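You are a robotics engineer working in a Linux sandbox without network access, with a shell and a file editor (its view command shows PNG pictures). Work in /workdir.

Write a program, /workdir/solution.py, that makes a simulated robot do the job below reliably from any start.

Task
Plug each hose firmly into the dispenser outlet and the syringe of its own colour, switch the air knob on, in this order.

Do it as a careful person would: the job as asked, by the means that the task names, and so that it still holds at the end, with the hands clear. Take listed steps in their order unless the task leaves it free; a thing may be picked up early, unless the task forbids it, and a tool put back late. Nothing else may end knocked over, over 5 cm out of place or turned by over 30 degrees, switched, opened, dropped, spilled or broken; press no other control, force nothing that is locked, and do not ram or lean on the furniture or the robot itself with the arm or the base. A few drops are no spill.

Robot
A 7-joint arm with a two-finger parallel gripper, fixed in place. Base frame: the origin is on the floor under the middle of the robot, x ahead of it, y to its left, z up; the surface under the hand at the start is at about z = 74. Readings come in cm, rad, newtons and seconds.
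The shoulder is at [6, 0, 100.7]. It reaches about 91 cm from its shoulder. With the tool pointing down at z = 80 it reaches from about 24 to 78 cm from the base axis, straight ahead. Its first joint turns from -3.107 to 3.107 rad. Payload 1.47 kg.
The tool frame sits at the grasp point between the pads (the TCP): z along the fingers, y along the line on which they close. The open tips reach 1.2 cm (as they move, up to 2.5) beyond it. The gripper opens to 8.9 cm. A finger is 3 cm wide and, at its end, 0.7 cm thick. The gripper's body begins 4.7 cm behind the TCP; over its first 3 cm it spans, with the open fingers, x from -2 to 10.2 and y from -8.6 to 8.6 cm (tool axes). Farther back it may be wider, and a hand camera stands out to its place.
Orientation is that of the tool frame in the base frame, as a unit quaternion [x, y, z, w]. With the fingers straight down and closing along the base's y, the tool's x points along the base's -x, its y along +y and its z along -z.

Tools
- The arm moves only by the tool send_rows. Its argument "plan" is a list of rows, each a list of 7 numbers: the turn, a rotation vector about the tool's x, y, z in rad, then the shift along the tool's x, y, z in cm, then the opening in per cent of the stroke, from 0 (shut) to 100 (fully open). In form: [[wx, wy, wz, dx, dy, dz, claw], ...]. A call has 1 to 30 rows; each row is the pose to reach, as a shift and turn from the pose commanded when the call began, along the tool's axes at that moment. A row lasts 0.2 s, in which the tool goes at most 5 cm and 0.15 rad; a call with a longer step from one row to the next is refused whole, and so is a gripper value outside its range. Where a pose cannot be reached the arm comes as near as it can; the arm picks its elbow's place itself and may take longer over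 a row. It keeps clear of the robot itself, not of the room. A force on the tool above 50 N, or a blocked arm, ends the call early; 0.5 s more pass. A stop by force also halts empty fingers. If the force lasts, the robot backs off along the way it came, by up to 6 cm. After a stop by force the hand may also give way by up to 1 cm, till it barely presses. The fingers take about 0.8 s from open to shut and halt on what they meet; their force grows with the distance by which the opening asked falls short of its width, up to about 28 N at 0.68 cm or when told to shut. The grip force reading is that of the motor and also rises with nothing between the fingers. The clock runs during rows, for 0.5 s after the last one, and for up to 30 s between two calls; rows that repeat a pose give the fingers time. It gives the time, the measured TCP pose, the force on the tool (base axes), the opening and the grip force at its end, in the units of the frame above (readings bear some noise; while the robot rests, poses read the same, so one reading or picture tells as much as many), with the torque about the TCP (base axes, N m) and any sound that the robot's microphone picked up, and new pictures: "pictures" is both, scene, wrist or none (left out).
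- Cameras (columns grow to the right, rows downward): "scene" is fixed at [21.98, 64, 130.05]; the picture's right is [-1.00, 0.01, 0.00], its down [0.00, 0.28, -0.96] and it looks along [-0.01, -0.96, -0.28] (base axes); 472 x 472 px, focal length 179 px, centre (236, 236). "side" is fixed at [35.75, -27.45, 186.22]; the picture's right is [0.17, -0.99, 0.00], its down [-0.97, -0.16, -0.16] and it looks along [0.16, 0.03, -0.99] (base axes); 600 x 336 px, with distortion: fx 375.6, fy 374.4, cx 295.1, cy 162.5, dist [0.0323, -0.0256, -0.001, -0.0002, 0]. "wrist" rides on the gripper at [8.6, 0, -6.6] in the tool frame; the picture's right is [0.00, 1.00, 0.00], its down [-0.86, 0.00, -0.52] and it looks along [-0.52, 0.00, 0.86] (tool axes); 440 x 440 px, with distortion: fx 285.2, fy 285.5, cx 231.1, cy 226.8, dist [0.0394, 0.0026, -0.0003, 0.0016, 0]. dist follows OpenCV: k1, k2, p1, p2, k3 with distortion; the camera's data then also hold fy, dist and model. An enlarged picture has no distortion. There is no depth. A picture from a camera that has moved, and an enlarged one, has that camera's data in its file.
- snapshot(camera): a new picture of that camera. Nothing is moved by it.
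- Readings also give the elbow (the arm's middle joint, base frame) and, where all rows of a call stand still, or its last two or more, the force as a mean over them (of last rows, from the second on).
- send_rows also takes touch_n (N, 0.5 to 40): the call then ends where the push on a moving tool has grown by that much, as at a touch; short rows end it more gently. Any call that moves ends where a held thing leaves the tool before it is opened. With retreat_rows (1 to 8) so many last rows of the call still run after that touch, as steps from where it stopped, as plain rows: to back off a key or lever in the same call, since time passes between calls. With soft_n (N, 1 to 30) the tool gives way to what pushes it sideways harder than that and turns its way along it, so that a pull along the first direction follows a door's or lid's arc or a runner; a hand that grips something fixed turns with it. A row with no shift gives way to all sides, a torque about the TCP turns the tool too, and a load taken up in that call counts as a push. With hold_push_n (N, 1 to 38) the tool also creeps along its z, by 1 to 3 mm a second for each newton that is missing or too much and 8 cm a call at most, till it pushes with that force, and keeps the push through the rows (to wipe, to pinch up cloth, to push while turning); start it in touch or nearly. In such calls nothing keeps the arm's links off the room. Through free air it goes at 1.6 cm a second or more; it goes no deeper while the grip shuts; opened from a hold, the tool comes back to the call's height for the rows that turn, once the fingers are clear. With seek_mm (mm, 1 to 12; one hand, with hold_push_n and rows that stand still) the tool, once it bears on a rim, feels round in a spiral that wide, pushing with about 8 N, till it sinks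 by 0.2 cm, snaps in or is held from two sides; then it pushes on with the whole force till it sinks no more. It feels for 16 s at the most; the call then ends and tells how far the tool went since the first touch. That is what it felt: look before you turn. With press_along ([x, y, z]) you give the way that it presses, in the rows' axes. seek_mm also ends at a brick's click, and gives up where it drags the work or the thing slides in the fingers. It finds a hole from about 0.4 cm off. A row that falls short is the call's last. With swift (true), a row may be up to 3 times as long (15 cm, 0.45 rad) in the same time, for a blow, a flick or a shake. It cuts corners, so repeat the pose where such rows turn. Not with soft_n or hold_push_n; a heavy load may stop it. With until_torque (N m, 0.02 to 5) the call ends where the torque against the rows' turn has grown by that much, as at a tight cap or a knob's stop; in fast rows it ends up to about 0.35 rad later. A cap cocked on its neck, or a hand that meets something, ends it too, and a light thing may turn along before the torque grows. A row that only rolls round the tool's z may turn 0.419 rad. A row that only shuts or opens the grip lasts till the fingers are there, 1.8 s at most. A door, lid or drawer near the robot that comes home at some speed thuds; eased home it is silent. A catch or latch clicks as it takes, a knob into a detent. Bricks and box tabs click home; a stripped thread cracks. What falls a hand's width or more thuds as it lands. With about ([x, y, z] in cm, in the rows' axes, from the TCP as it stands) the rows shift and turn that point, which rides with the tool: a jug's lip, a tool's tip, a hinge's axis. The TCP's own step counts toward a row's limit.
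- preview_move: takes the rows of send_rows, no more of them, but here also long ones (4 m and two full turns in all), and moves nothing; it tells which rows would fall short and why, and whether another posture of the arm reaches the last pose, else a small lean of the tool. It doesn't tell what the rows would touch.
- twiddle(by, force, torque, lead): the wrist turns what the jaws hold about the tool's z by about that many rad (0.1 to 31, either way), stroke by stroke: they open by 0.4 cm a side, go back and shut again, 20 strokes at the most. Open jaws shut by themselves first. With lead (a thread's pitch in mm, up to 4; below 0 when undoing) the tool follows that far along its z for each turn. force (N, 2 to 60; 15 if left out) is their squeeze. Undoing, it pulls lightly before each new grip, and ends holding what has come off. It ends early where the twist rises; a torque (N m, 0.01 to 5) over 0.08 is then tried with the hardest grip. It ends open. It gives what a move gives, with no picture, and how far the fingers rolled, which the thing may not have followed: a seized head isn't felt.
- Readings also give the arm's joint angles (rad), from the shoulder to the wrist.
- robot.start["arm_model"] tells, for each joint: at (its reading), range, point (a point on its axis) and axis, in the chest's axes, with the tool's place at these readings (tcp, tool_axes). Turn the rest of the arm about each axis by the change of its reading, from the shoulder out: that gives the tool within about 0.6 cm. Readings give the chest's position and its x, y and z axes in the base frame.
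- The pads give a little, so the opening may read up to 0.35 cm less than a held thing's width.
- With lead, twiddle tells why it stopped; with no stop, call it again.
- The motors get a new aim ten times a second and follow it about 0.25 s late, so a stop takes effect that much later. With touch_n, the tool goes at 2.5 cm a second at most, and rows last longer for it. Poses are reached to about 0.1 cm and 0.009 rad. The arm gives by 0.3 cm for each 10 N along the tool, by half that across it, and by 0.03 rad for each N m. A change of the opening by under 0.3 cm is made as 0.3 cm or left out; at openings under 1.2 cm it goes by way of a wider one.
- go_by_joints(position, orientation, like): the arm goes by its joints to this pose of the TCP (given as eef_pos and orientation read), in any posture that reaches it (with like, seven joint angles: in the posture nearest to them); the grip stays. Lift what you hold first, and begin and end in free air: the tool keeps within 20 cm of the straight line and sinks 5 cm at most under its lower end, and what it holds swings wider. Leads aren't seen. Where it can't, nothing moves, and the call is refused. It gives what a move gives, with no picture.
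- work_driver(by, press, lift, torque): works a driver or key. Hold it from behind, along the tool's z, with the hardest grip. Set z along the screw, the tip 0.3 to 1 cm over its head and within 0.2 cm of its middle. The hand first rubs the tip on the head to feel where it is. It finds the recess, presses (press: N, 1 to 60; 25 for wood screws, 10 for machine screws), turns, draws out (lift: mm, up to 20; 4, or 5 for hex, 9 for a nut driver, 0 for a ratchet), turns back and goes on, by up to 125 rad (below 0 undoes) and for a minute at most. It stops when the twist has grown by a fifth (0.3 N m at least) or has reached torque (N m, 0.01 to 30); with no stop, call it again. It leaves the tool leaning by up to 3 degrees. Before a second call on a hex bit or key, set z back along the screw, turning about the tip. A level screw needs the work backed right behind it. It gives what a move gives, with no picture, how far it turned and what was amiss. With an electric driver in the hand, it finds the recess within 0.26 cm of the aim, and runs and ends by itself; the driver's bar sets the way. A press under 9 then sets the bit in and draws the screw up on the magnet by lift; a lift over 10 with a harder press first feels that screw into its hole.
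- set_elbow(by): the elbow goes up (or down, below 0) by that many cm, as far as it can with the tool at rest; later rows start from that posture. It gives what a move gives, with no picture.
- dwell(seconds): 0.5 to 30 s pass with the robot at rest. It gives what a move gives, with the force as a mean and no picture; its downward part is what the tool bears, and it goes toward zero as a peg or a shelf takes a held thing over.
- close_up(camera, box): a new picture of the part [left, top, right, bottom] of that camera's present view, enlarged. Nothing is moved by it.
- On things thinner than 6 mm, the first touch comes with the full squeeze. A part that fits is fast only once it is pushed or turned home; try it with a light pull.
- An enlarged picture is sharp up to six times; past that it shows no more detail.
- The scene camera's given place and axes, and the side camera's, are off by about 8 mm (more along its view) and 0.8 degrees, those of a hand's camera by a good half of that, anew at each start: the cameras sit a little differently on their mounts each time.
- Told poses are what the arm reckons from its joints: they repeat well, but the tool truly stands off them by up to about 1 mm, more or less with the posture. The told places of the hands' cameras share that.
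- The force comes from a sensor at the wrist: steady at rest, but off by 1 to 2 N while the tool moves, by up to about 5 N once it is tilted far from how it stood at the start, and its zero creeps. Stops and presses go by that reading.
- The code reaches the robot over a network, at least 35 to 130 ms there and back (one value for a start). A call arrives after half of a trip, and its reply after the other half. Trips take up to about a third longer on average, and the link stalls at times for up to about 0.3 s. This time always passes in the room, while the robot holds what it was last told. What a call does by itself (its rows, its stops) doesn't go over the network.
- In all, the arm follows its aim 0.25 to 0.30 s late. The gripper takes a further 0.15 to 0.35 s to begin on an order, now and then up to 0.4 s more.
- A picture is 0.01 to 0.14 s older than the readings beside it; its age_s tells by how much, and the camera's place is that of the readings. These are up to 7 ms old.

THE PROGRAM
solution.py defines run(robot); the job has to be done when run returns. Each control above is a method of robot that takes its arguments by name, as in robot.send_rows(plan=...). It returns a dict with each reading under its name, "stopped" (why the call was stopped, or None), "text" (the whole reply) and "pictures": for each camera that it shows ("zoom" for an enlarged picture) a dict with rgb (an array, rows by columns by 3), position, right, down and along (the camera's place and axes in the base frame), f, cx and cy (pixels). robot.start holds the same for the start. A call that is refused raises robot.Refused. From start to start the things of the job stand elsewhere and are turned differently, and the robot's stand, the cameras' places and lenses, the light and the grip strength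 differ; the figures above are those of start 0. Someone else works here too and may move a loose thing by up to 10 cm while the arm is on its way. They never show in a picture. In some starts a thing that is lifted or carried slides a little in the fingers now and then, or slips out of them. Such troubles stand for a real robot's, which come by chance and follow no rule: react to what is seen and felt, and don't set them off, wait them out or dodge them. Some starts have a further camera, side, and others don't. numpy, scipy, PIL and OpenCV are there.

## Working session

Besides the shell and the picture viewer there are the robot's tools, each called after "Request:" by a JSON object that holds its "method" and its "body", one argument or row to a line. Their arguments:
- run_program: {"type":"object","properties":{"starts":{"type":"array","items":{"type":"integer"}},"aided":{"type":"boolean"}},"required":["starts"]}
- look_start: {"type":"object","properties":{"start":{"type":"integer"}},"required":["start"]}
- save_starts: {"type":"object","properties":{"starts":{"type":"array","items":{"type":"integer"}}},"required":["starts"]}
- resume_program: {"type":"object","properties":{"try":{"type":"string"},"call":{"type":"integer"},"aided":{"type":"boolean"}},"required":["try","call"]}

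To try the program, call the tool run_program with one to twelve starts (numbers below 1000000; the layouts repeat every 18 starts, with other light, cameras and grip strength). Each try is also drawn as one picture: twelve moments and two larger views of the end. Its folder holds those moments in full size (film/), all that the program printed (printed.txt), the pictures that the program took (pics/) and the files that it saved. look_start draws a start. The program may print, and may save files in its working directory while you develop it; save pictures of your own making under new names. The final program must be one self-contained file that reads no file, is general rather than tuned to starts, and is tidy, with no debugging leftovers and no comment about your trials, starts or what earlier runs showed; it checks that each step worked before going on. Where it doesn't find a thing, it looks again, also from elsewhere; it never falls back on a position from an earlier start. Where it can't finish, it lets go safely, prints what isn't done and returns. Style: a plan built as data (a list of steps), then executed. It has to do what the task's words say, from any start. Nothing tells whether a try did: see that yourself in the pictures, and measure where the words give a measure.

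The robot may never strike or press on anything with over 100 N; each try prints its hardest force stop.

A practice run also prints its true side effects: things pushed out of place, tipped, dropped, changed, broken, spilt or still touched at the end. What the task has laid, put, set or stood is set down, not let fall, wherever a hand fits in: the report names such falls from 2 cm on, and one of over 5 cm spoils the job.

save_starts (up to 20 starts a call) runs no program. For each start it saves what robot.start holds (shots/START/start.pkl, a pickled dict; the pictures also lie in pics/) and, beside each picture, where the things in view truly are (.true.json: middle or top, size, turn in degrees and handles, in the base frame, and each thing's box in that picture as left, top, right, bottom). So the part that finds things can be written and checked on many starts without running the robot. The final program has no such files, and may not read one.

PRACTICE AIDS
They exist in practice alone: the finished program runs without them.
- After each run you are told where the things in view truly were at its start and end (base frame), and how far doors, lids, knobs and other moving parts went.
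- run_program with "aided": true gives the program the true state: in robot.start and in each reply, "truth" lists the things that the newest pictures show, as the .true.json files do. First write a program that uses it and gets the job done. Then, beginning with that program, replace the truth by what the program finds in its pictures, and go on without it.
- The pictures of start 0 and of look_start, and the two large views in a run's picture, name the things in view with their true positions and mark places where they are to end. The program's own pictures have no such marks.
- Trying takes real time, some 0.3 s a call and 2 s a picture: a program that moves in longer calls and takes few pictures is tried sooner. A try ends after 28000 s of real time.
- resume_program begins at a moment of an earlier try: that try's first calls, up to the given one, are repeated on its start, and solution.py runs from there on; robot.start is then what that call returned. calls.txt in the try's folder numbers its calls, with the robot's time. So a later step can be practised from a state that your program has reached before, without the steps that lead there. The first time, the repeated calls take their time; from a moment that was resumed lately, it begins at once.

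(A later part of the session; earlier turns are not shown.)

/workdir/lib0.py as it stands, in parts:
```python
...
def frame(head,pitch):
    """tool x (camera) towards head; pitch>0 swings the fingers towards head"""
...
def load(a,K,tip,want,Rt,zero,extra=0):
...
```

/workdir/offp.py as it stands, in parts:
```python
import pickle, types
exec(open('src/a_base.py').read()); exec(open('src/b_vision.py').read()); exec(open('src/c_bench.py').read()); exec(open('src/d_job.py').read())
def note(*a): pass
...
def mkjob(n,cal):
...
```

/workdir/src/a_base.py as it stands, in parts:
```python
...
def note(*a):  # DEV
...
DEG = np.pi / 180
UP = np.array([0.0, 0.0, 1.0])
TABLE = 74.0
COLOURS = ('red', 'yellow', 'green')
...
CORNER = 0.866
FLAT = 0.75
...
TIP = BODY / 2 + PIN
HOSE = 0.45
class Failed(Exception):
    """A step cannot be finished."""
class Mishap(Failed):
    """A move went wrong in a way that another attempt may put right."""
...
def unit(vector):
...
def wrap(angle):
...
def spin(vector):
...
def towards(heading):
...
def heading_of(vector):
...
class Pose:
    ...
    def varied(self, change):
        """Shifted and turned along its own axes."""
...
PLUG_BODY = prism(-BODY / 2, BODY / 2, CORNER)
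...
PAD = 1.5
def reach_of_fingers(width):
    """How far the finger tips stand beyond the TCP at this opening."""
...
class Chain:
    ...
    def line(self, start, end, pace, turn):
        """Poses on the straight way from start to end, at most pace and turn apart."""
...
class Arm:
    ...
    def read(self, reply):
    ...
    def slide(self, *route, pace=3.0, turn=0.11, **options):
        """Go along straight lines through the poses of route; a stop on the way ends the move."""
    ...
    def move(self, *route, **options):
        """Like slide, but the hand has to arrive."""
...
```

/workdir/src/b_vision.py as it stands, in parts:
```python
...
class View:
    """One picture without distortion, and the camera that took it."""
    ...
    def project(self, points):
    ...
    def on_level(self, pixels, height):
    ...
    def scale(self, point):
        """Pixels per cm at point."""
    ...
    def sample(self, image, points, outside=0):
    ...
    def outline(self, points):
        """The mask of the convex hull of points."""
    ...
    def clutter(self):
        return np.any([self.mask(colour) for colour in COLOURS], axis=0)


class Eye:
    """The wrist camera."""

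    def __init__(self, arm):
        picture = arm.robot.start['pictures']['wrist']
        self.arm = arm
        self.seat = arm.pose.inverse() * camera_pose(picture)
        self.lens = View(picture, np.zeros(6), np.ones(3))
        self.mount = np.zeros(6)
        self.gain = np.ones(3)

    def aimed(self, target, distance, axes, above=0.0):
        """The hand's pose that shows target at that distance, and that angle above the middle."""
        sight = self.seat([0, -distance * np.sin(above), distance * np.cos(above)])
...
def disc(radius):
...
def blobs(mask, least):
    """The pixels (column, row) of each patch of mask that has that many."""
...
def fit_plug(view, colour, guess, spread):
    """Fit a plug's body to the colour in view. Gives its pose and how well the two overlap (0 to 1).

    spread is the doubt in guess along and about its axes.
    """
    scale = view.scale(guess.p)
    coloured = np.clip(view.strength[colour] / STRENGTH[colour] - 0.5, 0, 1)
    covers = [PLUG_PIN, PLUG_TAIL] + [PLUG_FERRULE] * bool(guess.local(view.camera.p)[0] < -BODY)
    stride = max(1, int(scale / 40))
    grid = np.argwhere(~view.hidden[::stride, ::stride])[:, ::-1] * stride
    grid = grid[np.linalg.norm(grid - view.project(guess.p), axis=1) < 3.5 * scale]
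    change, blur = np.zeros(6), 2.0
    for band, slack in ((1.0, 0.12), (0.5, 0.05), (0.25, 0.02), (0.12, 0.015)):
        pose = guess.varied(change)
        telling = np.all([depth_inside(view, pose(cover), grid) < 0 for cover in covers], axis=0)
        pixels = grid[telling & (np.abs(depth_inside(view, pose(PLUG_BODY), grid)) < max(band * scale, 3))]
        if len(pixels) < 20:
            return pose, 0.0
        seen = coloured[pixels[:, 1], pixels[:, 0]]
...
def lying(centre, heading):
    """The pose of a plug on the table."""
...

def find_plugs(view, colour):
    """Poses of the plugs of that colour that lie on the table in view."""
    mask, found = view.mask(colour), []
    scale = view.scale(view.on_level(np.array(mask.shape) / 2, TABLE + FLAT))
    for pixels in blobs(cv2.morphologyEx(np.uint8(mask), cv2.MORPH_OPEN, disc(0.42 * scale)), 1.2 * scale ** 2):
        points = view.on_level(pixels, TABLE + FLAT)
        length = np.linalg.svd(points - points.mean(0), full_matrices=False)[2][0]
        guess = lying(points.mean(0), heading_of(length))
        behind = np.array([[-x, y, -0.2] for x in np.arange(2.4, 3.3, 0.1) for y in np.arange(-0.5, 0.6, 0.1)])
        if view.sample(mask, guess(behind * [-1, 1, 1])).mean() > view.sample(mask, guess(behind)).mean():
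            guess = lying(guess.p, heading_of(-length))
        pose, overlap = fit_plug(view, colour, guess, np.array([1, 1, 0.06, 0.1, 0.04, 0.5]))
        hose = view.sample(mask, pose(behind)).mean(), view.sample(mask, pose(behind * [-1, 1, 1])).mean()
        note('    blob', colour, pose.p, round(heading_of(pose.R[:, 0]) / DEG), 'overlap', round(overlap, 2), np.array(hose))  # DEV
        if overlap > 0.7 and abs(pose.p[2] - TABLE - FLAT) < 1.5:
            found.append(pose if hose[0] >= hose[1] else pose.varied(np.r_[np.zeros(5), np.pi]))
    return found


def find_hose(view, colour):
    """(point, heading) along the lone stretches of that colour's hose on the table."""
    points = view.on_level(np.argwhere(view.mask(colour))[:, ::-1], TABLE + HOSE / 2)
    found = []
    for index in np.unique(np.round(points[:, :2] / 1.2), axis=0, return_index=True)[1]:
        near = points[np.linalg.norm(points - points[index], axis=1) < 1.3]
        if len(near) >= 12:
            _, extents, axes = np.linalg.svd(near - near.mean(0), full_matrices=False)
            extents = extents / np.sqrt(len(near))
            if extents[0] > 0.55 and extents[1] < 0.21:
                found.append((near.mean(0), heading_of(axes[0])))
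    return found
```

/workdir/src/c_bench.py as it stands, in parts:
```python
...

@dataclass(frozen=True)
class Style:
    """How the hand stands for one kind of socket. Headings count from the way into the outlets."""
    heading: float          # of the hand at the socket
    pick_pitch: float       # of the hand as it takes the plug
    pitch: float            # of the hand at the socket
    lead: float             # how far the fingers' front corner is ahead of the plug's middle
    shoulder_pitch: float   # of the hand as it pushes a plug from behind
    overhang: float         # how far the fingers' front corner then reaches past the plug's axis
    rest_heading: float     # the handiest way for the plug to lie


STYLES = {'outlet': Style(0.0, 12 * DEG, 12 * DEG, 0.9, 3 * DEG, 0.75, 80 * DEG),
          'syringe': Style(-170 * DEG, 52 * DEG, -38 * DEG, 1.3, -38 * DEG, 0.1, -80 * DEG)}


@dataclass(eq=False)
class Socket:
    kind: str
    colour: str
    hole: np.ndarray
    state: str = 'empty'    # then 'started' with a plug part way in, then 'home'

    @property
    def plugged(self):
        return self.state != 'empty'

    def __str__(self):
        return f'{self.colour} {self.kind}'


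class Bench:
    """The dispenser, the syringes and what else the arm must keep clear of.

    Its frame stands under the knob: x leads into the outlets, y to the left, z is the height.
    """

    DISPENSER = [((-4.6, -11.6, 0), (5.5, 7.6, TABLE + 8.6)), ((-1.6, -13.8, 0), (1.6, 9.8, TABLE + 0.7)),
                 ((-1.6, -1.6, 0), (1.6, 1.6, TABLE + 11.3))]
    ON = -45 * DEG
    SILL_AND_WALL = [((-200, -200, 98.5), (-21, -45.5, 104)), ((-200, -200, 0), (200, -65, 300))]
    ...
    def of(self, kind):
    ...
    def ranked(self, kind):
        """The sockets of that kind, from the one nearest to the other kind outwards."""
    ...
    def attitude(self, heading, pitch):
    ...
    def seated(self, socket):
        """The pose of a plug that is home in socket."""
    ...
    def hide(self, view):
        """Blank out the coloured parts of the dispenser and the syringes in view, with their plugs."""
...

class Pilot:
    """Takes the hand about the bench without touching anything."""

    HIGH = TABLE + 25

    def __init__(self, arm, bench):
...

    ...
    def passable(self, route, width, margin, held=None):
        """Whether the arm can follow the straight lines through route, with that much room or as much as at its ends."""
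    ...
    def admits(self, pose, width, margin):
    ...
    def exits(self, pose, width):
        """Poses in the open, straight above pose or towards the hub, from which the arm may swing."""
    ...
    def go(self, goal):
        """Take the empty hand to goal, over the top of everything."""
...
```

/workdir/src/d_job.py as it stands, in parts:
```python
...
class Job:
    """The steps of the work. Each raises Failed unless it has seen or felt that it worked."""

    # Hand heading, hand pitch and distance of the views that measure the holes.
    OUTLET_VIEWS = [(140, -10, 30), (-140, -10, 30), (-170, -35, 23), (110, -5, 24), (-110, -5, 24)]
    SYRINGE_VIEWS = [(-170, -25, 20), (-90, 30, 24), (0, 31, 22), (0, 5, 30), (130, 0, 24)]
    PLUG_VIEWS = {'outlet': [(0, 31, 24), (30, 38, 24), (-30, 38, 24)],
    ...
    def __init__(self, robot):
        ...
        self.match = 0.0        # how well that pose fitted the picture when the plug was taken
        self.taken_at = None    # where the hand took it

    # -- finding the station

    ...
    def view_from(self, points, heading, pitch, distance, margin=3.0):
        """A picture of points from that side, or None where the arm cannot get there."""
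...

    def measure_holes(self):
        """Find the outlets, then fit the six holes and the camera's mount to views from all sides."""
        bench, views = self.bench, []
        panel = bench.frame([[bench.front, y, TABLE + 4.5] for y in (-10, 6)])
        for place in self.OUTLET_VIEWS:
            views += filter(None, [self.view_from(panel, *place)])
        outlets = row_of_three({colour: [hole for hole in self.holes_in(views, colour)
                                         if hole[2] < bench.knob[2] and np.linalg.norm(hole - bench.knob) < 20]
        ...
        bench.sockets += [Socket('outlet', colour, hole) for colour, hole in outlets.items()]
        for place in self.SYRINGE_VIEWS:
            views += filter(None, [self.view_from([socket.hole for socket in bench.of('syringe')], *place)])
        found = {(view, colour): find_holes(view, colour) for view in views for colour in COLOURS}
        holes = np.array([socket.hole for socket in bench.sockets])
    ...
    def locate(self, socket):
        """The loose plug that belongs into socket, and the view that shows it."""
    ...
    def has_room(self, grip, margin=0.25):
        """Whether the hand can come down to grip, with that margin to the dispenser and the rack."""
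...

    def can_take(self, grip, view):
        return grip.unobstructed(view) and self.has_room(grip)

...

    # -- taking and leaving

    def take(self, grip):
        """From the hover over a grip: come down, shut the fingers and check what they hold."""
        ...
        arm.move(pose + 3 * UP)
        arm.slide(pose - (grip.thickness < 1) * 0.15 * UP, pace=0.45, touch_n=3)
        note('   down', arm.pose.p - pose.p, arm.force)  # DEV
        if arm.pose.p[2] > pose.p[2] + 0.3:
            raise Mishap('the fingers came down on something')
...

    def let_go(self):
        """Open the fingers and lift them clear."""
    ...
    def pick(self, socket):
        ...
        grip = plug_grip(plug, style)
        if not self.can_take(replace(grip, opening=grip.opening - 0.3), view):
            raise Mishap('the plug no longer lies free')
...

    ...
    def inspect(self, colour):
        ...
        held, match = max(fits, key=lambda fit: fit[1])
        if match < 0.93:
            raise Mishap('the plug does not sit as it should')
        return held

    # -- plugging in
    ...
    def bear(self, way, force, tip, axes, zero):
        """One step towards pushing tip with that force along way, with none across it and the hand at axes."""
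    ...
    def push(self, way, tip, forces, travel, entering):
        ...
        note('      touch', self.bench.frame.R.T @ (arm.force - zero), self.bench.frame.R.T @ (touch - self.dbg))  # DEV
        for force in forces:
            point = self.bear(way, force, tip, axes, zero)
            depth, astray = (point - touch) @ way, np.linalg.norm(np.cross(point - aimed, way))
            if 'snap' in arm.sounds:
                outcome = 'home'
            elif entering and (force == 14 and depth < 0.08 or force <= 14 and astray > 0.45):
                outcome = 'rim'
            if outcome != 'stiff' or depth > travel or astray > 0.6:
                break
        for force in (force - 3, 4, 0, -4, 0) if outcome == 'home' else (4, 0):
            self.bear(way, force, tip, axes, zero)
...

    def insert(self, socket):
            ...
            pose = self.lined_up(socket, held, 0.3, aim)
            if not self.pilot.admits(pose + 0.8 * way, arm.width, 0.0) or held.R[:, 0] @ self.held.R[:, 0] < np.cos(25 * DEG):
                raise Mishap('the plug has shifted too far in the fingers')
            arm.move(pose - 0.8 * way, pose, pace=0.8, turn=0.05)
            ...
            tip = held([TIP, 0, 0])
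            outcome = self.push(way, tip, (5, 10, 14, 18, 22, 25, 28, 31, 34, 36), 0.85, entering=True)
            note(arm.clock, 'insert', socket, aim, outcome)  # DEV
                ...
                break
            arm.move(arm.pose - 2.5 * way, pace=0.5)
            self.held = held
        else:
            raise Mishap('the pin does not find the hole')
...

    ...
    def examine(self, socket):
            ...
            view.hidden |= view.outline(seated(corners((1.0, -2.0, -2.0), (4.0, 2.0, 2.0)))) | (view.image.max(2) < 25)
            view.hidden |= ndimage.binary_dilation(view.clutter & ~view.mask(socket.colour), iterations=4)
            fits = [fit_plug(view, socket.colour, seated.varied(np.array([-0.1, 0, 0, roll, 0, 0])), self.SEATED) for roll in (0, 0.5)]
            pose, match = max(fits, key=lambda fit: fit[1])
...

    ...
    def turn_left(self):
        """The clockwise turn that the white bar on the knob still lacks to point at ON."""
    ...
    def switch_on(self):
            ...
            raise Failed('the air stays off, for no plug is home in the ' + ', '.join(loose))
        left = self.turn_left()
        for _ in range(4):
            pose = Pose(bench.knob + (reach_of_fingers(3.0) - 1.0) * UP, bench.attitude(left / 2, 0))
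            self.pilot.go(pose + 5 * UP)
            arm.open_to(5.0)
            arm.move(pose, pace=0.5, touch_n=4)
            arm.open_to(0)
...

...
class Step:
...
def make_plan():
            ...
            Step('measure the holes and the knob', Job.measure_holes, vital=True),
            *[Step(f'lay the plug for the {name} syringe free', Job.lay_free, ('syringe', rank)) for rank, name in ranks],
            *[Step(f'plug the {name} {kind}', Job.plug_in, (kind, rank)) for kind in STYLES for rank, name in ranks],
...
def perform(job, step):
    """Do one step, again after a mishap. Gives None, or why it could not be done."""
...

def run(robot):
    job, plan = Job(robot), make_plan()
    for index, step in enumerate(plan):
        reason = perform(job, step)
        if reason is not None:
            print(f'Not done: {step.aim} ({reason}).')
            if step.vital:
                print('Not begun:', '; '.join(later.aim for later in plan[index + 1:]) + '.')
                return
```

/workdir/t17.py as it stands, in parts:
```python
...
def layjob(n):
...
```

```bash
cd /workdir && python - <<'EOF'
s=open('src/b_vision.py').read()
s=s.replace('''        return np.any([self.mask(colour) for colour in COLOURS], axis=0)
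''','''        return np.any([self.mask(colour) for colour in COLOURS], axis=0)

    @cached_property
    def table_scale(self):
        return self.scale(self.on_level(np.array(self.hidden.shape) / 2, TABLE + FLAT))

    def bridged(self, colour):
        """The mask of that colour, carried on under the hoses that cross it."""
        mask = self.mask(colour)
        closed = cv2.morphologyEx(np.uint8(mask), cv2.MORPH_CLOSE, disc(0.55 * self.table_scale)) > 0
        return mask | closed & ndimage.binary_dilation(self.clutter & ~mask, iterations=3)

    def thick(self, mask):
        """What in mask is thicker than a hose."""
        return cv2.morphologyEx(np.uint8(mask), cv2.MORPH_OPEN, disc(0.42 * self.table_scale)) > 0
''')
s=s.replace('''    grid = np.argwhere(~view.hidden[::stride, ::stride])[:, ::-1] * stride
''','''    unknown = view.hidden | ndimage.binary_dilation(view.clutter & ~view.mask(colour), iterations=2)
    grid = np.argwhere(~unknown[::stride, ::stride])[:, ::-1] * stride
''')
a=s.index("def find_plugs(view, colour):")
s=s[:a]+'''def find_plugs(view, colour):
    """Poses of the plugs of that colour that lie on the table in view."""
    mask, found = view.mask(colour), []
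    behind = np.array([[-x, y, -0.2] for x in np.arange(2.4, 3.5, 0.1) for y in np.arange(-0.6, 0.7, 0.1)])
    for pixels in blobs(view.thick(view.bridged(colour)), 1.2 * view.table_scale ** 2):
        points = view.on_level(pixels, TABLE + FLAT)
        length = np.linalg.svd(points - points.mean(0), full_matrices=False)[2][0]
        guess = max((lying(points.mean(0), heading_of(side * length)) for side in (1, -1)),
                    key=lambda pose: view.sample(mask, pose(behind)).mean())
        pose, match = fit_plug(view, colour, guess, np.array([1, 1, 0.06, 0.1, 0.04, 0.5]))
        hose = view.sample(mask, pose(behind)).mean(), view.sample(mask, pose(behind * [-1, 1, 1])).mean()
        note('    blob', colour, pose.p, round(heading_of(pose.R[:, 0]) / DEG), 'overlap', round(match, 2), np.array(hose))  # DEV
        if match > 0.78 and max(hose) > 0.06 and abs(pose.p[2] - TABLE - FLAT) < 1.5:
            found.append(pose if hose[0] >= hose[1] else pose.varied(np.r_[np.zeros(5), np.pi]))
    return found


def find_hose(view, colour):
    """(point, heading) along the lone stretches of that colour's hose on the table."""
    mask, found = view.mask(colour), []
    for pixels in blobs(view.bridged(colour), 20):
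        points = view.on_level(pixels[mask[pixels[:, 1], pixels[:, 0]]], TABLE + HOSE / 2)
        if len(points) < 20 or np.ptp(points, axis=0).max() < 8:
            continue
        for index in np.unique(np.round(points[:, :2] / 1.2), axis=0, return_index=True)[1]:
            near = points[np.linalg.norm(points - points[index], axis=1) < 1.3]
            if len(near) >= 12:
                _, extents, axes = np.linalg.svd(near - near.mean(0), full_matrices=False)
                extents = extents / np.sqrt(len(near))
                if extents[0] > 0.55 and extents[1] < 0.21:
                    found.append((near.mean(0), heading_of(axes[0])))
    return found
'''
open('src/b_vision.py','w').write(s)

s=open('src/c_bench.py').read()
a=s.index("@dataclass(frozen=True)\nclass Grip:"); b=s.index("class Pilot:")
s=s[:a]+'''@dataclass(frozen=True)
class Grip:
    """A grip on something that lies on the table. The fingers' lowest edge comes down over spot."""
    spot: np.ndarray
    heading: float
    pitch: float
    thickness: float = 2 * CORNER
    opening: float = 2.7
    height: float = 0.1

    def pose(self):
        axes = attitude(self.heading, self.pitch)
        lowest = axes @ [-PAD * np.sign(self.pitch), 0, reach_of_fingers(self.thickness)]
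        return Pose(np.r_[self.spot[:2], TABLE + self.height] - lowest, axes)

    def footprint(self):
        """Points on the table that the fingers come down on or sweep over as they shut."""
        tip = reach_of_fingers(self.opening)
        edge = self.pose()([[x, 0, z] for x in np.linspace(-PAD, PAD, 13) for z in np.linspace(tip - 2, tip, 9)])
        along = (edge[edge[:, 2] < TABLE + self.height + 0.7] - self.spot) @ towards(self.heading)
        across = np.arange(self.thickness / 2 + 0.2, self.opening / 2 + 0.85, 0.12)
        points = [[x, y, 0] for x in np.arange(along.min(), along.max(), 0.15) for y in (*across, *-across)]
        return Pose(np.r_[self.spot[:2], TABLE + HOSE / 2], spin(self.heading * UP))(points)


class Tangle:
    """What lies in the fingers' way round a plug, as one view shows it."""

    def __init__(self, view, plug):
        self.view = view
        self.all = view.clutter & ~view.outline(plug(PLUG_BODY * 1.15))
        self.plugs = np.any([view.thick(view.mask(colour)) for colour in COLOURS], axis=0) & self.all

    def share(self, mask, points):
        return self.view.sample(mask, points, outside=1).mean()

    def spares(self, grip):
        return self.share(self.plugs if grip.height > HOSE else self.all, grip.footprint()) < 0.012


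def plug_grip(plug, style):
    """The grip with which a plug goes into a socket of that style."""
    heading = heading_of(plug.R[:, 0])
    return Grip(plug.p + (style.lead - 2 * PAD * np.cos(style.pick_pitch)) * towards(heading), heading, style.pick_pitch)


def spare_grips(plug, hose):
    """Grips on a plug or on its hose that serve to shift it, the handiest first."""
    heading, grips = heading_of(plug.R[:, 0]), []
    for flip, pitch in itertools.product((0, np.pi), np.array([0, -15, 12, 25, 40, 52, 56]) * DEG):
        for ahead, skew in itertools.product((0.0, 0.7, -0.7, 1.25), np.array([0, 15, -15]) * DEG):
            grip = Grip(plug.p + ahead * towards(heading), heading + flip + skew, pitch)
            cost = abs(pitch) + abs(ahead) + flip / 4 + 6 * abs(skew)
            grips.append((cost, grip))
            if abs(pitch) < 30 * DEG and not skew:
                grips.append((3 + cost + 3 * abs(pitch), replace(grip, height=HOSE + 0.06)))
        for point, along in hose:
            distance = np.linalg.norm(point - plug.p)
            if distance > 3.0 and abs(pitch) < 45 * DEG:
                grips.append((3 + distance + 4 * abs(pitch), Grip(point, along + flip, pitch, HOSE, 1.8)))
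    return [grip for _, grip in sorted(grips, key=lambda pair: pair[0])]


'''+s[b:]
open('src/c_bench.py','w').write(s)

s=open('src/d_job.py').read()
a=s.index("    def can_take(self, grip, view):"); b=s.index("    # -- taking and leaving")
s=s[:a]+'''    def can_take(self, grip, tangle):
        return tangle.spares(grip) and self.has_room(grip)

    @staticmethod
    def hover(pose):
        return pose + 11 * unit(0.3 * UP - pose.R[:, 2])

    def in_front(self, plug):
        """Whether the plug lies where its hose cannot run behind the syringes."""
        local, columns = self.bench.frame.local(plug.p), np.array(self.bench.columns)
        return local[0] < self.bench.front - 3.5 or local[1] > columns[:, 1, 1].max() + 6

    def unthread(self, rank):
        """Bring the plug for a syringe out in front of the rack."""
        self.free(self.bench.ranked('syringe')[rank], to_take=False)

    def free(self, socket, to_take=True):
        """Shift the plug for socket until it lies in front and ready to be taken, and give its pose."""
        for _ in range(8):
            plug, view = self.locate(socket)
            tangle, grip = Tangle(view, plug), plug_grip(plug, STYLES[socket.kind])
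            note(self.arm.clock, 'free', socket, self.bench.frame.local(plug.p), round(wrap(heading_of(plug.R[:, 0]) - self.bench.heading) / DEG), self.in_front(plug), not to_take or self.can_take(grip, tangle), tangle.spares(grip))  # DEV
            if self.in_front(plug) and (not to_take or self.can_take(grip, tangle)):
                return plug
            try:
                if not self.shift(socket, plug, plug, view) and not self.shift_other_end(socket, plug):
                    raise Failed(f'the {socket.colour} hose cannot be reached')
            except Mishap as mishap:
                note('   mishap', mishap)  # DEV
                self.let_go()
        raise Failed(f'the {socket.colour} plug could not be laid free')

    def shift_other_end(self, socket, plug):
        partner = self.bench.partner(socket)
        return not partner.plugged and self.shift(socket, plug, *self.locate(partner))

    def shift(self, socket, plug, end, view):
        """Draw plug onto open table by the end of its hose that view shows. False where there is no way to."""
        bench, partner, tangle = self.bench, self.bench.partner(socket), Tangle(view, end)
        hose = [(point, heading) for point, heading in find_hose(view, socket.colour)
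                if not (partner.plugged and np.linalg.norm(point - partner.hole) < 13)]
        grips = spare_grips(end, hose)
        if end is not plug:
            grips.sort(key=lambda grip: np.linalg.norm(grip.spot - plug.p) // 6)
        for grip in filter(lambda grip: self.can_take(grip, tangle), grips):
            start = grip.pose()
            under = max(0.0, bench.frame.local(grip.spot)[0] - bench.front + 6)
            near = np.linalg.norm(grip.spot - plug.p) < 7
            for goal in itertools.islice(self.resting_places(socket, plug, grip, tangle) if near else self.pulls(plug, grip), 8):
                route = [start, start + 0.7 * UP, start + 0.7 * UP - under * bench.frame.R[:, 0], goal + 2.5 * UP]
                if self.pilot.admits(goal, grip.opening, 0.5) and self.pilot.passable(route, grip.opening, 0.5):
                    note('   shift', bench.frame.local(grip.spot), round(wrap(grip.heading - bench.heading) / DEG), round(grip.pitch / DEG), grip.thickness, grip.height, bench.frame.local(goal.p) - bench.frame.local(start.p))  # DEV
                    self.pilot.go(self.hover(start))
                    self.take(grip)
                    self.arm.move(*route[1:], pace=1.0, touch_n=9)
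                    self.arm.slide(goal + 0.1 * UP, pace=0.5, touch_n=3)
                    self.let_go()
                    return True
        return False

    def pulls(self, plug, grip):
        """Where the hand may end when it pulls a distant plug along by its hose."""
        bench = self.bench
        away = bench.frame.R.T @ unit(grip.spot - plug.p)
        for depth, pull in itertools.product((16, 13), (4, 0)):
            shift = np.array([min(bench.front - depth - bench.frame.local(grip.spot)[0], 0), pull * away[1], 0])
            if np.linalg.norm(shift) > 3:
                yield grip.pose() + bench.frame.R @ shift

    def resting_places(self, socket, plug, grip, tangle):
        """Where the hand may end when it shifts a plug with that grip, the best place first."""
        bench, style, partner = self.bench, STYLES[socket.kind], self.bench.partner(socket)
        spot, by_hose, places = bench.frame.local(grip.spot), grip.thickness == HOSE, []
        turn = 0.0 if by_hose else np.clip(wrap(bench.heading + style.rest_heading - heading_of(plug.R[:, 0])), -1.0, 1.0)
        others = tangle.all & ~tangle.view.mask(socket.colour)
        patch = np.array([[x, y, -0.5] for x in np.arange(-3, 3.1, 0.25) for y in np.arange(-3.2, 3.3, 0.25)])
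        trail = np.array([[x, y, -0.5] for x in np.arange(-13, -3, 0.25) for y in np.arange(-2, 2.1, 0.25)])
        for x, y in itertools.product(bench.front - np.arange(7, 22, 1.5), np.arange(-7.5, 8, 1.5)):
            shift = bench.frame.R @ [x - spot[0], y, 0]
            motion = Pose(grip.spot + shift, spin(turn * UP)) * Pose(-grip.spot, np.eye(3))
            laid = motion * plug
            taut = partner.plugged and np.linalg.norm(laid.p - partner.hole) > max(42, np.linalg.norm(plug.p - partner.hole))
            if np.linalg.norm(shift) > 2.5 and not taut and bench.frame.local(laid.p)[0] < bench.front - 6.5:
                crowding = 3 * tangle.share(others, laid(patch)) + tangle.view.sample(tangle.plugs, laid(trail)).mean()
                pushing = max(0.0, -shift @ plug.R[:, 0]) / 4 + (max(0.0, shift @ plug.R[:, 0]) if by_hose else 0.0)
                places.append((100 * crowding + 0.3 * np.linalg.norm(shift) + pushing, motion))
        for _, motion in sorted(places, key=lambda pair: pair[0])[:40]:
            if self.has_room(plug_grip(motion * plug, style), 1.2):
                yield motion * grip.pose()

'''+s[b:]
s=s.replace("arm.slide(pose - (grip.thickness < 1) * 0.15 * UP,","arm.slide(pose - (grip.thickness == HOSE) * 0.15 * UP,")
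s=s.replace("        if arm.pose.p[2] > pose.p[2] + 0.3:","        if arm.pose.p[2] > pose.p[2] + 0.35:")
s=s.replace("if not self.can_take(replace(grip, opening=grip.opening - 0.3), view):","if not self.can_take(replace(grip, opening=grip.opening - 0.3), Tangle(view, plug)):")
s=s.replace('''            view.hidden |= ndimage.binary_dilation(view.clutter & ~view.mask(socket.colour), iterations=4)
''','')
s=s.replace('''        if match < 0.93:
            raise Mishap('the plug does not sit as it should')
        return held
''','''        if match < 0.93 or abs(self.held.local(held.p)[2]) > 0.45 or np.linalg.norm(held([TIP, 0, 0]) - self.held([TIP, 0, 0])) > 0.6:
            raise Mishap('the plug has slid too far in the fingers')
        return held
''')
s=s.replace('''            if not self.pilot.admits(pose + 0.8 * way, arm.width, 0.0) or held.R[:, 0] @ self.held.R[:, 0] < np.cos(25 * DEG):
                raise Mishap('the plug has shifted too far in the fingers')''','''            if not self.pilot.admits(pose + 0.8 * way, arm.width, 0.0):
                raise Mishap('the hand has no room at the socket')''')
s=s.replace('''            arm.move(arm.pose - 2.5 * way, pace=0.5)
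            self.held = held
''','''            arm.move(arm.pose - 2.5 * way, pace=0.5)
''')
s=s.replace('''        for force in forces:
            point = self.bear(way, force, tip, axes, zero)
            depth, astray = (point - touch) @ way, np.linalg.norm(np.cross(point - aimed, way))
            if 'snap' in arm.sounds:
                outcome = 'home'
            elif entering and (force == 14 and depth < 0.08 or force <= 14 and astray > 0.45):
                outcome = 'rim'
''','''        for force in forces:
            point = self.bear(way, force, tip, axes, zero)
            depth, astray = (point - touch) @ way, np.linalg.norm(np.cross(point - aimed, way))
            if force == 10:
                aimed = point
            if 'snap' in arm.sounds:
                outcome = 'home'
            elif entering and (force == 14 and depth < 0.08 or astray > (0.45 if force <= 10 else 0.36)):
                outcome = 'rim'
''')
s=s.replace("if outcome != 'stiff' or depth > travel or astray > 0.6:","if outcome != 'stiff' or depth > travel or astray > 0.7:")
s=s.replace("(5, 10, 14, 18, 22, 25, 28, 31, 34, 36), 0.85,","(5, 10, 14, 18, 22, 25, 28, 31, 33), 0.65,")
# more views
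s=s.replace('''    OUTLET_VIEWS = [(140, -10, 30), (-140, -10, 30), (-170, -35, 23), (110, -5, 24), (-110, -5, 24)]
    SYRINGE_VIEWS = [(-170, -25, 20), (-90, 30, 24), (0, 31, 22), (0, 5, 30), (130, 0, 24)]''','''    OUTLET_VIEWS = [(140, -10, 30), (-140, -10, 30), (-170, -35, 23), (110, -5, 24), (-110, -5, 24),
                    (-165, -15, 26), (165, -15, 26)]
    SYRINGE_VIEWS = [(-170, -25, 20), (-90, 30, 24), (0, 31, 22), (0, 5, 30), (130, 0, 24),
                     (0, 55, 22), (-45, 55, 24), (-130, -15, 22), (30, 50, 24), (-170, -38, 28)]''')
s=s.replace('''        for place in self.OUTLET_VIEWS:
            views += filter(None, [self.view_from(panel, *place)])
''','''        views += self.views_of(panel, self.OUTLET_VIEWS)
''').replace('''        for place in self.SYRINGE_VIEWS:
            views += filter(None, [self.view_from([socket.hole for socket in bench.of('syringe')], *place)])
''','''        views += self.views_of([socket.hole for socket in bench.of('syringe')], self.SYRINGE_VIEWS)
''').replace('''        bench, views = self.bench, []
        panel = bench.frame([[bench.front, y, TABLE + 4.5] for y in (-10, 6)])
        views += self''','''        bench = self.bench
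        panel = bench.frame([[bench.front, y, TABLE + 4.5] for y in (-10, 6)])
        views = self''')
s=s.replace('''    def measure_holes(self):''','''    def views_of(self, points, places):
        return list(itertools.islice(filter(None, (self.view_from(points, *place) for place in places)), 6))

    def measure_holes(self):''')
s=s.replace("            left = self.turn_left()\n            note('   left', left / DEG)  # DEV\n            if left < 4 * DEG:\n                return\n","            left = self.turn_left()\n            note('   left', left / DEG)  # DEV\n            if left < 4 * DEG:\n                self.air_on = True\n                return\n")
s=s.replace("        self.taken_at = None    # where the hand took it\n","        self.taken_at = None    # where the hand took it\n        self.air_on = False\n")
s=s.replace("*[Step(f'lay the plug for the {name} syringe free', Job.lay_free, ('syringe', rank)) for rank, name in ranks],","*[Step(f'bring the plug for the {name} syringe to the front', Job.unthread, (rank,)) for rank, name in ranks],")
a=s.index("def run(robot):")
s=s[:a]+'''def run(robot):
    job, plan, undone = Job(robot), make_plan(), []
    for index, step in enumerate(plan):
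        reason = perform(job, step)
        if reason is not None:
            undone.append(f'{step.aim} ({reason})')
            if step.vital:
                undone += [later.aim for later in plan[index + 1:]]
                break
    if not job.air_on:
        print('Not done:', *undone, sep='\\n  ')
'''
open('src/d_job.py','w').write(s)
EOF
python build.py; cat > t19.py <<'EOF'
# which measuring views are reachable, per layout
__name__='x'
exec(open('t17.py').read())
for n in range(18):
    job,l,T=layjob(n); b=job.bench; out=[]
    for pts,places in ((b.frame([[b.front,y,TABLE+4.5] for y in (-10,6)]),Job.OUTLET_VIEWS),([s.hole for s in b.of('syringe')],Job.SYRINGE_VIEWS)):
        r=''
        for h,p,d in places:
            pose=job.eye.aimed(np.reshape(pts,(-1,3)).mean(0),d,b.attitude(h*DEG,p*DEG),above=0.15)
            r+='+' if job.pilot.admits(pose,8.9,2.0) and next(job.pilot.exits(pose,8.9),None) is not None else '.'
        out.append(r)
    r=''
    for kind in STYLES:
      for s in b.of(kind):
        for h,p,d in Job.PLUG_VIEWS[kind]:
            pose=job.eye.aimed(b.seated(s).p,d,b.attitude(h*DEG,p*DEG),above=0.15)
            r+='+' if job.pilot.admits(pose,3.2,2.0) and next(job.pilot.exits(pose,3.2),None) is not None else '.'
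        r+=' '
    print(n,out,r,b.frame.local(b.shoulder)[:2])
EOF
python t19.py; grep -h "^adjust" runs/017_start7/log.txt
```

```text
0 ['++++++.', '+++..++..+'] +++ +++ +++ +++ +++ +.+  [-63.6  11.1]
1 ['++.++.+', '++++++++.+'] +++ +++ +++ +++ +++ +.+  [-60.38 -13.16]
2 ['+++++++', '++++++++.+'] +++ +++ +++ +++ +++ +.+  [-60.4  -3.1]
3 ['++++++.', '+++..++..+'] +++ +++ +++ +++ +++ +.+  [-63.6   11.09]
4 ['+++++++', '++++++++.+'] +++ +++ +++ +++ +++ +.+  [-60.37   1.82]
5 ['++++++.', '+++.++++.+'] +++ +++ +++ +++ +++ +.+  [-60.32   6.86]
6 ['+++++++', '+++..+++.+'] +++ +++ +++ +++ +++ +.+  [-65.34   1.82]
7 ['+++++++', '+++..+++.+'] +++ +++ +++ +++ +++ +.+  [-64.6    5.11]
8 ['++++++.', '+++.++++.+'] +++ +++ +++ +++ +++ +.+  [-60.31   6.87]
9 ['+++++++', '+++..+++.+'] +++ +++ +++ +++ +++ +.+  [-65.34   1.83]
10 ['++.++.+', '++++++++.+'] +++ +++ +++ +++ +++ +.+  [-48.59  -8.91]
11 ['+++++++', '++++++++.+'] +++ +++ +++ +++ +++ +.+  [-55.36  -3.17]
12 ['++.++.+', '++++++++.+'] +++ +++ +++ +++ +++ +.+  [-60.39 -13.16]
13 ['+++++++', '++++++++.+'] +++ +++ +++ +++ +++ +.+  [-60.38  -3.1 ]
14 ['+++++++', '++++++++.+'] +++ +++ +++ +++ +++ +.+  [-55.37   1.91]
15 ['++.++++', '++++++++.+'] +++ +++ +++ +++ +++ +.+  [-55.38  -8.15]
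16 ['++++++.', '+++.++++.+'] +++ +++ +++ +++ +++ +.+  [-60.32   6.86]
17 ['++.++++', '++++++++.+'] +++ +++ +++ +++ +++ +.+  [-60.32  -8.15]
adjust [2 2 2 3 3 3] [-0.14  0.75  0.42] [-0.62 -0.07  0.07] miss [0.01 0.02]
adjust [2 2 2 3 3 3] [-0.14  0.75  0.42] [-0.62 -0.07  0.07] miss [0.01 0.02]
```

```bash
cd /workdir && cat > t20.py <<'EOF'
import sys,glob,json,time
__name__='x'
exec(open('offp.py').read())
def pic(f):
    c=json.load(open(f[:-4]+'.json')); c['rgb']=cv2.imread(f)[:,:,::-1]; return c
def show(run,n,names,out):
    job=mkjob(n,f'{run}/cal.pkl'); tiles=[]
    for nm in names:
        v=job.bench.hide(View(pic(f'{run}/pics/{nm}_zoom.png'),job.eye.mount,job.eye.gain))
        img=np.uint8(np.clip(v.image,0,255))[:,:,::-1].copy(); t0=time.time()
        for c in COLOURS:
            for p in find_plugs(v,c):
                h=cv2.convexHull(np.int32(v.project(p(PLUG_BODY)))); cv2.polylines(img,[h],True,(255,0,255),1)
                cv2.line(img,np.int32(v.project(p([1.3,0,0]))),np.int32(v.project(p([3,0,0]))),(255,255,255),2)
            for q,a in find_hose(v,c): cv2.circle(img,np.int32(v.project(q)),2,(255,0,0),-1)
        print(nm,v.image.shape,round(time.time()-t0,2)); tiles.append(cv2.resize(img,(620,620),interpolation=cv2.INTER_AREA))
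    return tiles
t=show('runs/017_start7',7,['076','180'],0)+show('runs/017_start6',6,['123','365','401'],0)+show('runs/017_start17',17,['107'],0)
cv2.imwrite('m.png',np.vstack([np.hstack(t[:3]),np.hstack(t[3:])]))
EOF
python t20.py
```

```text
076 (440, 440, 3) 0.17
180 (440, 440, 3) 0.17
123 (440, 440, 3) 0.2
365 (440, 440, 3) 0.24
401 (440, 440, 3) 0.25
107 (440, 440, 3) 0.18
```

View /workdir/m.png

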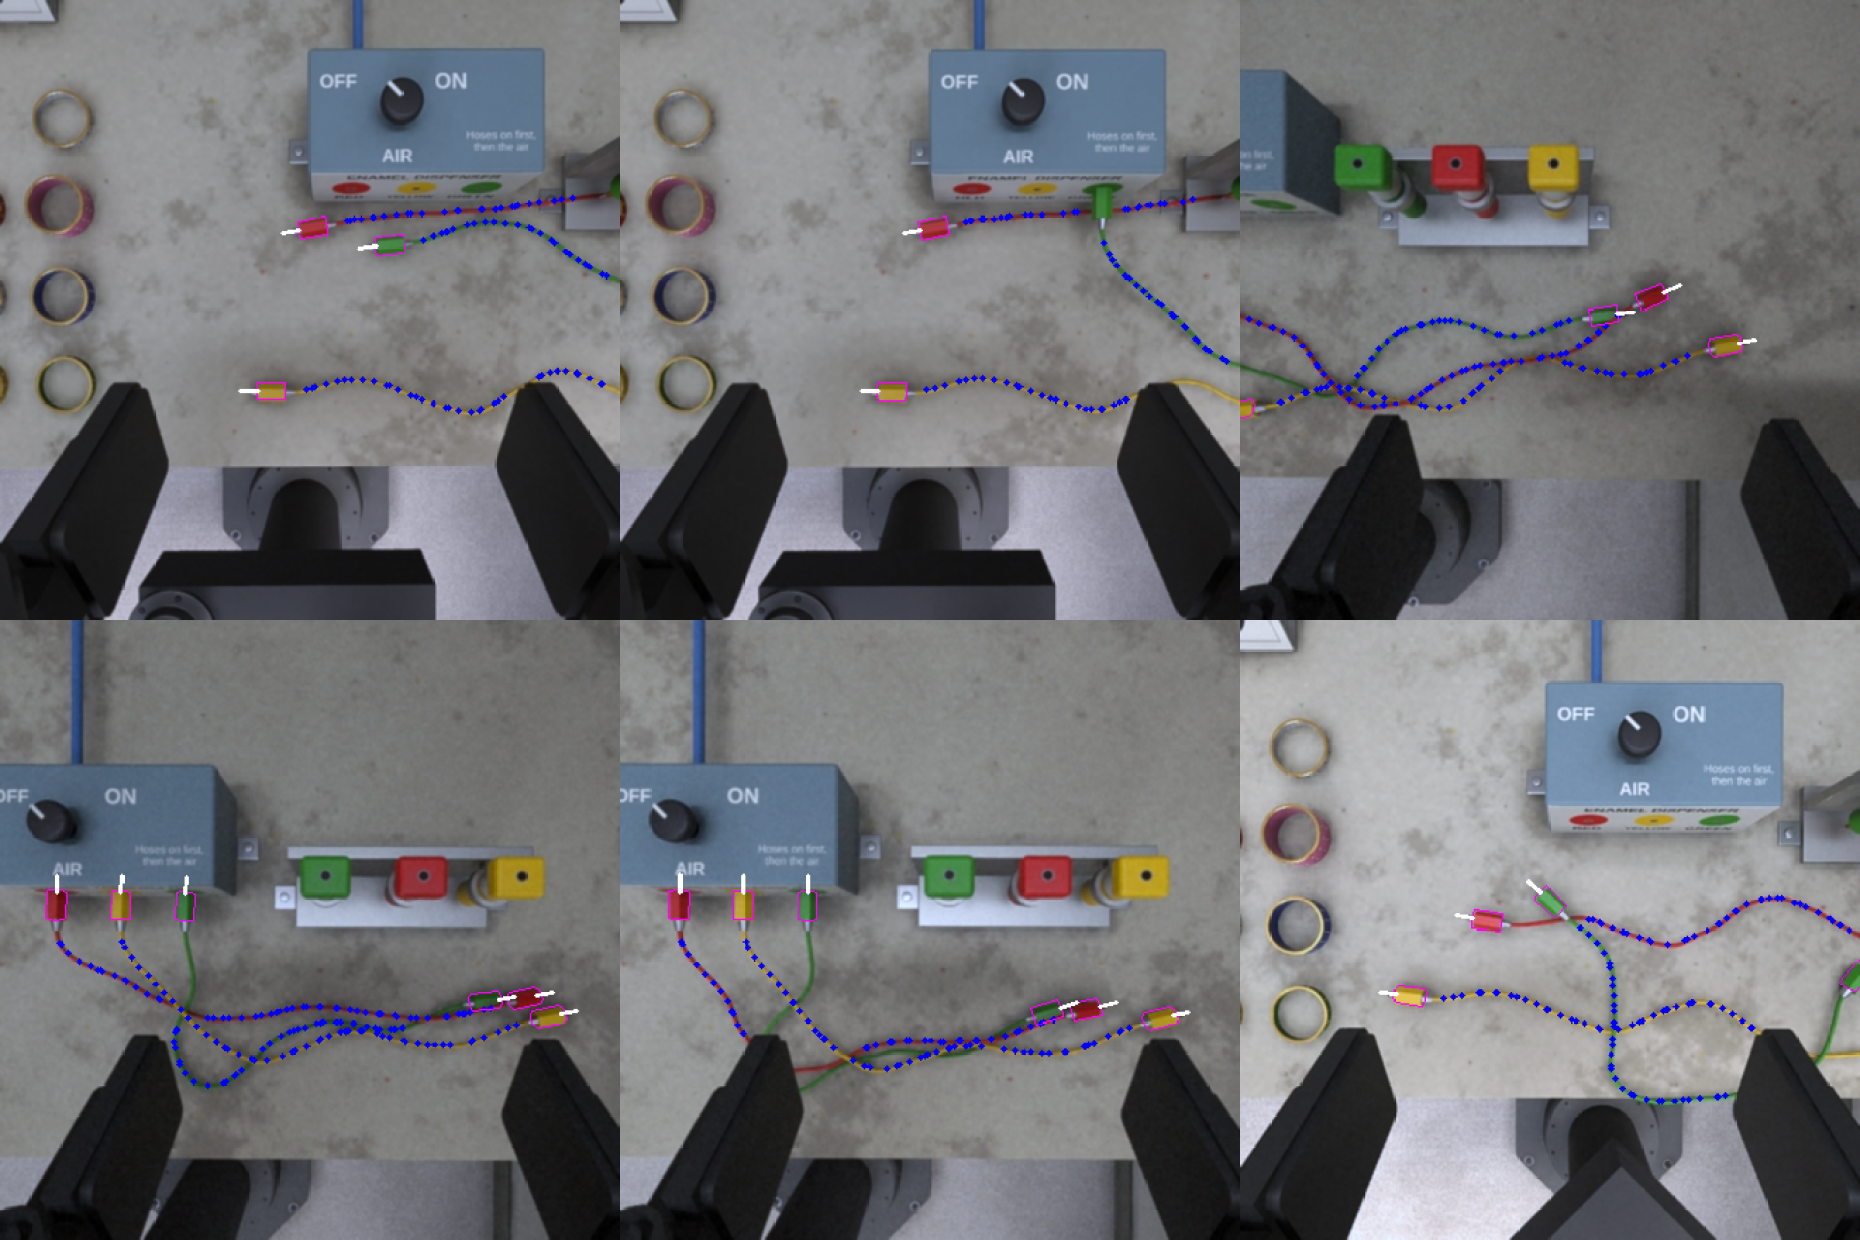

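```bash
cd /workdir && ls && wc -l src/*.py solution.py && cat build.py lg.sh
```

```text
build.py
e1.py
l.txt
layouts.pkl
lg.sh
lib0.py
m.png
m1.png
m2.png
mkx.py
mont.py
off.py
off2.py
offp.py
pat.py
pics
runs
shots
showhand.py
solution.py
src
src_v1
start0
t1.py
t10.py
t11.py
t12.py
t13.py
t14.py
t15.py
t16.py
t17.py
t18.py
t19.py
t2.py
t20.py
t3.py
t4.py
t5.py
t6.py
t7.py
t8.py
t9.py
v
vis0.py
x_resume.py
x_tmp.py
   305 src/a_base.py
   297 src/b_vision.py
   250 src/c_bench.py
   658 src/d_job.py
  1510 solution.py
  3020 total
import sys,re
s=''.join(open(f'src/{n}.py').read() for n in ('a_base','b_vision','c_bench','d_job'))
if len(sys.argv)>1 and sys.argv[1]=='final':
    s=''.join(l for l in s.splitlines(True) if not l.rstrip().endswith('# DEV'))
    s=s.replace('except Mishap as mishap:','except Mishap:')
elif len(sys.argv)>1: s+=open(sys.argv[1]).read()
compile(s,'solution.py','exec'); open('solution.py','w').write(s)
#!/bin/bash
# compact log
for d in "$@"; do echo "== $d"; grep -v '^      ' $d/log.txt | grep -v 'blob\|relook\|down \[\|^   width\|carry\|station\|heard: snap\|^ \[\|^  *\[\|True True\|via hub' | sed 's/the commanded pose.*//' | awk '!/inspect/ || ($0 !~ /0\.9[6-9]/)' | cut -c1-140; done
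```

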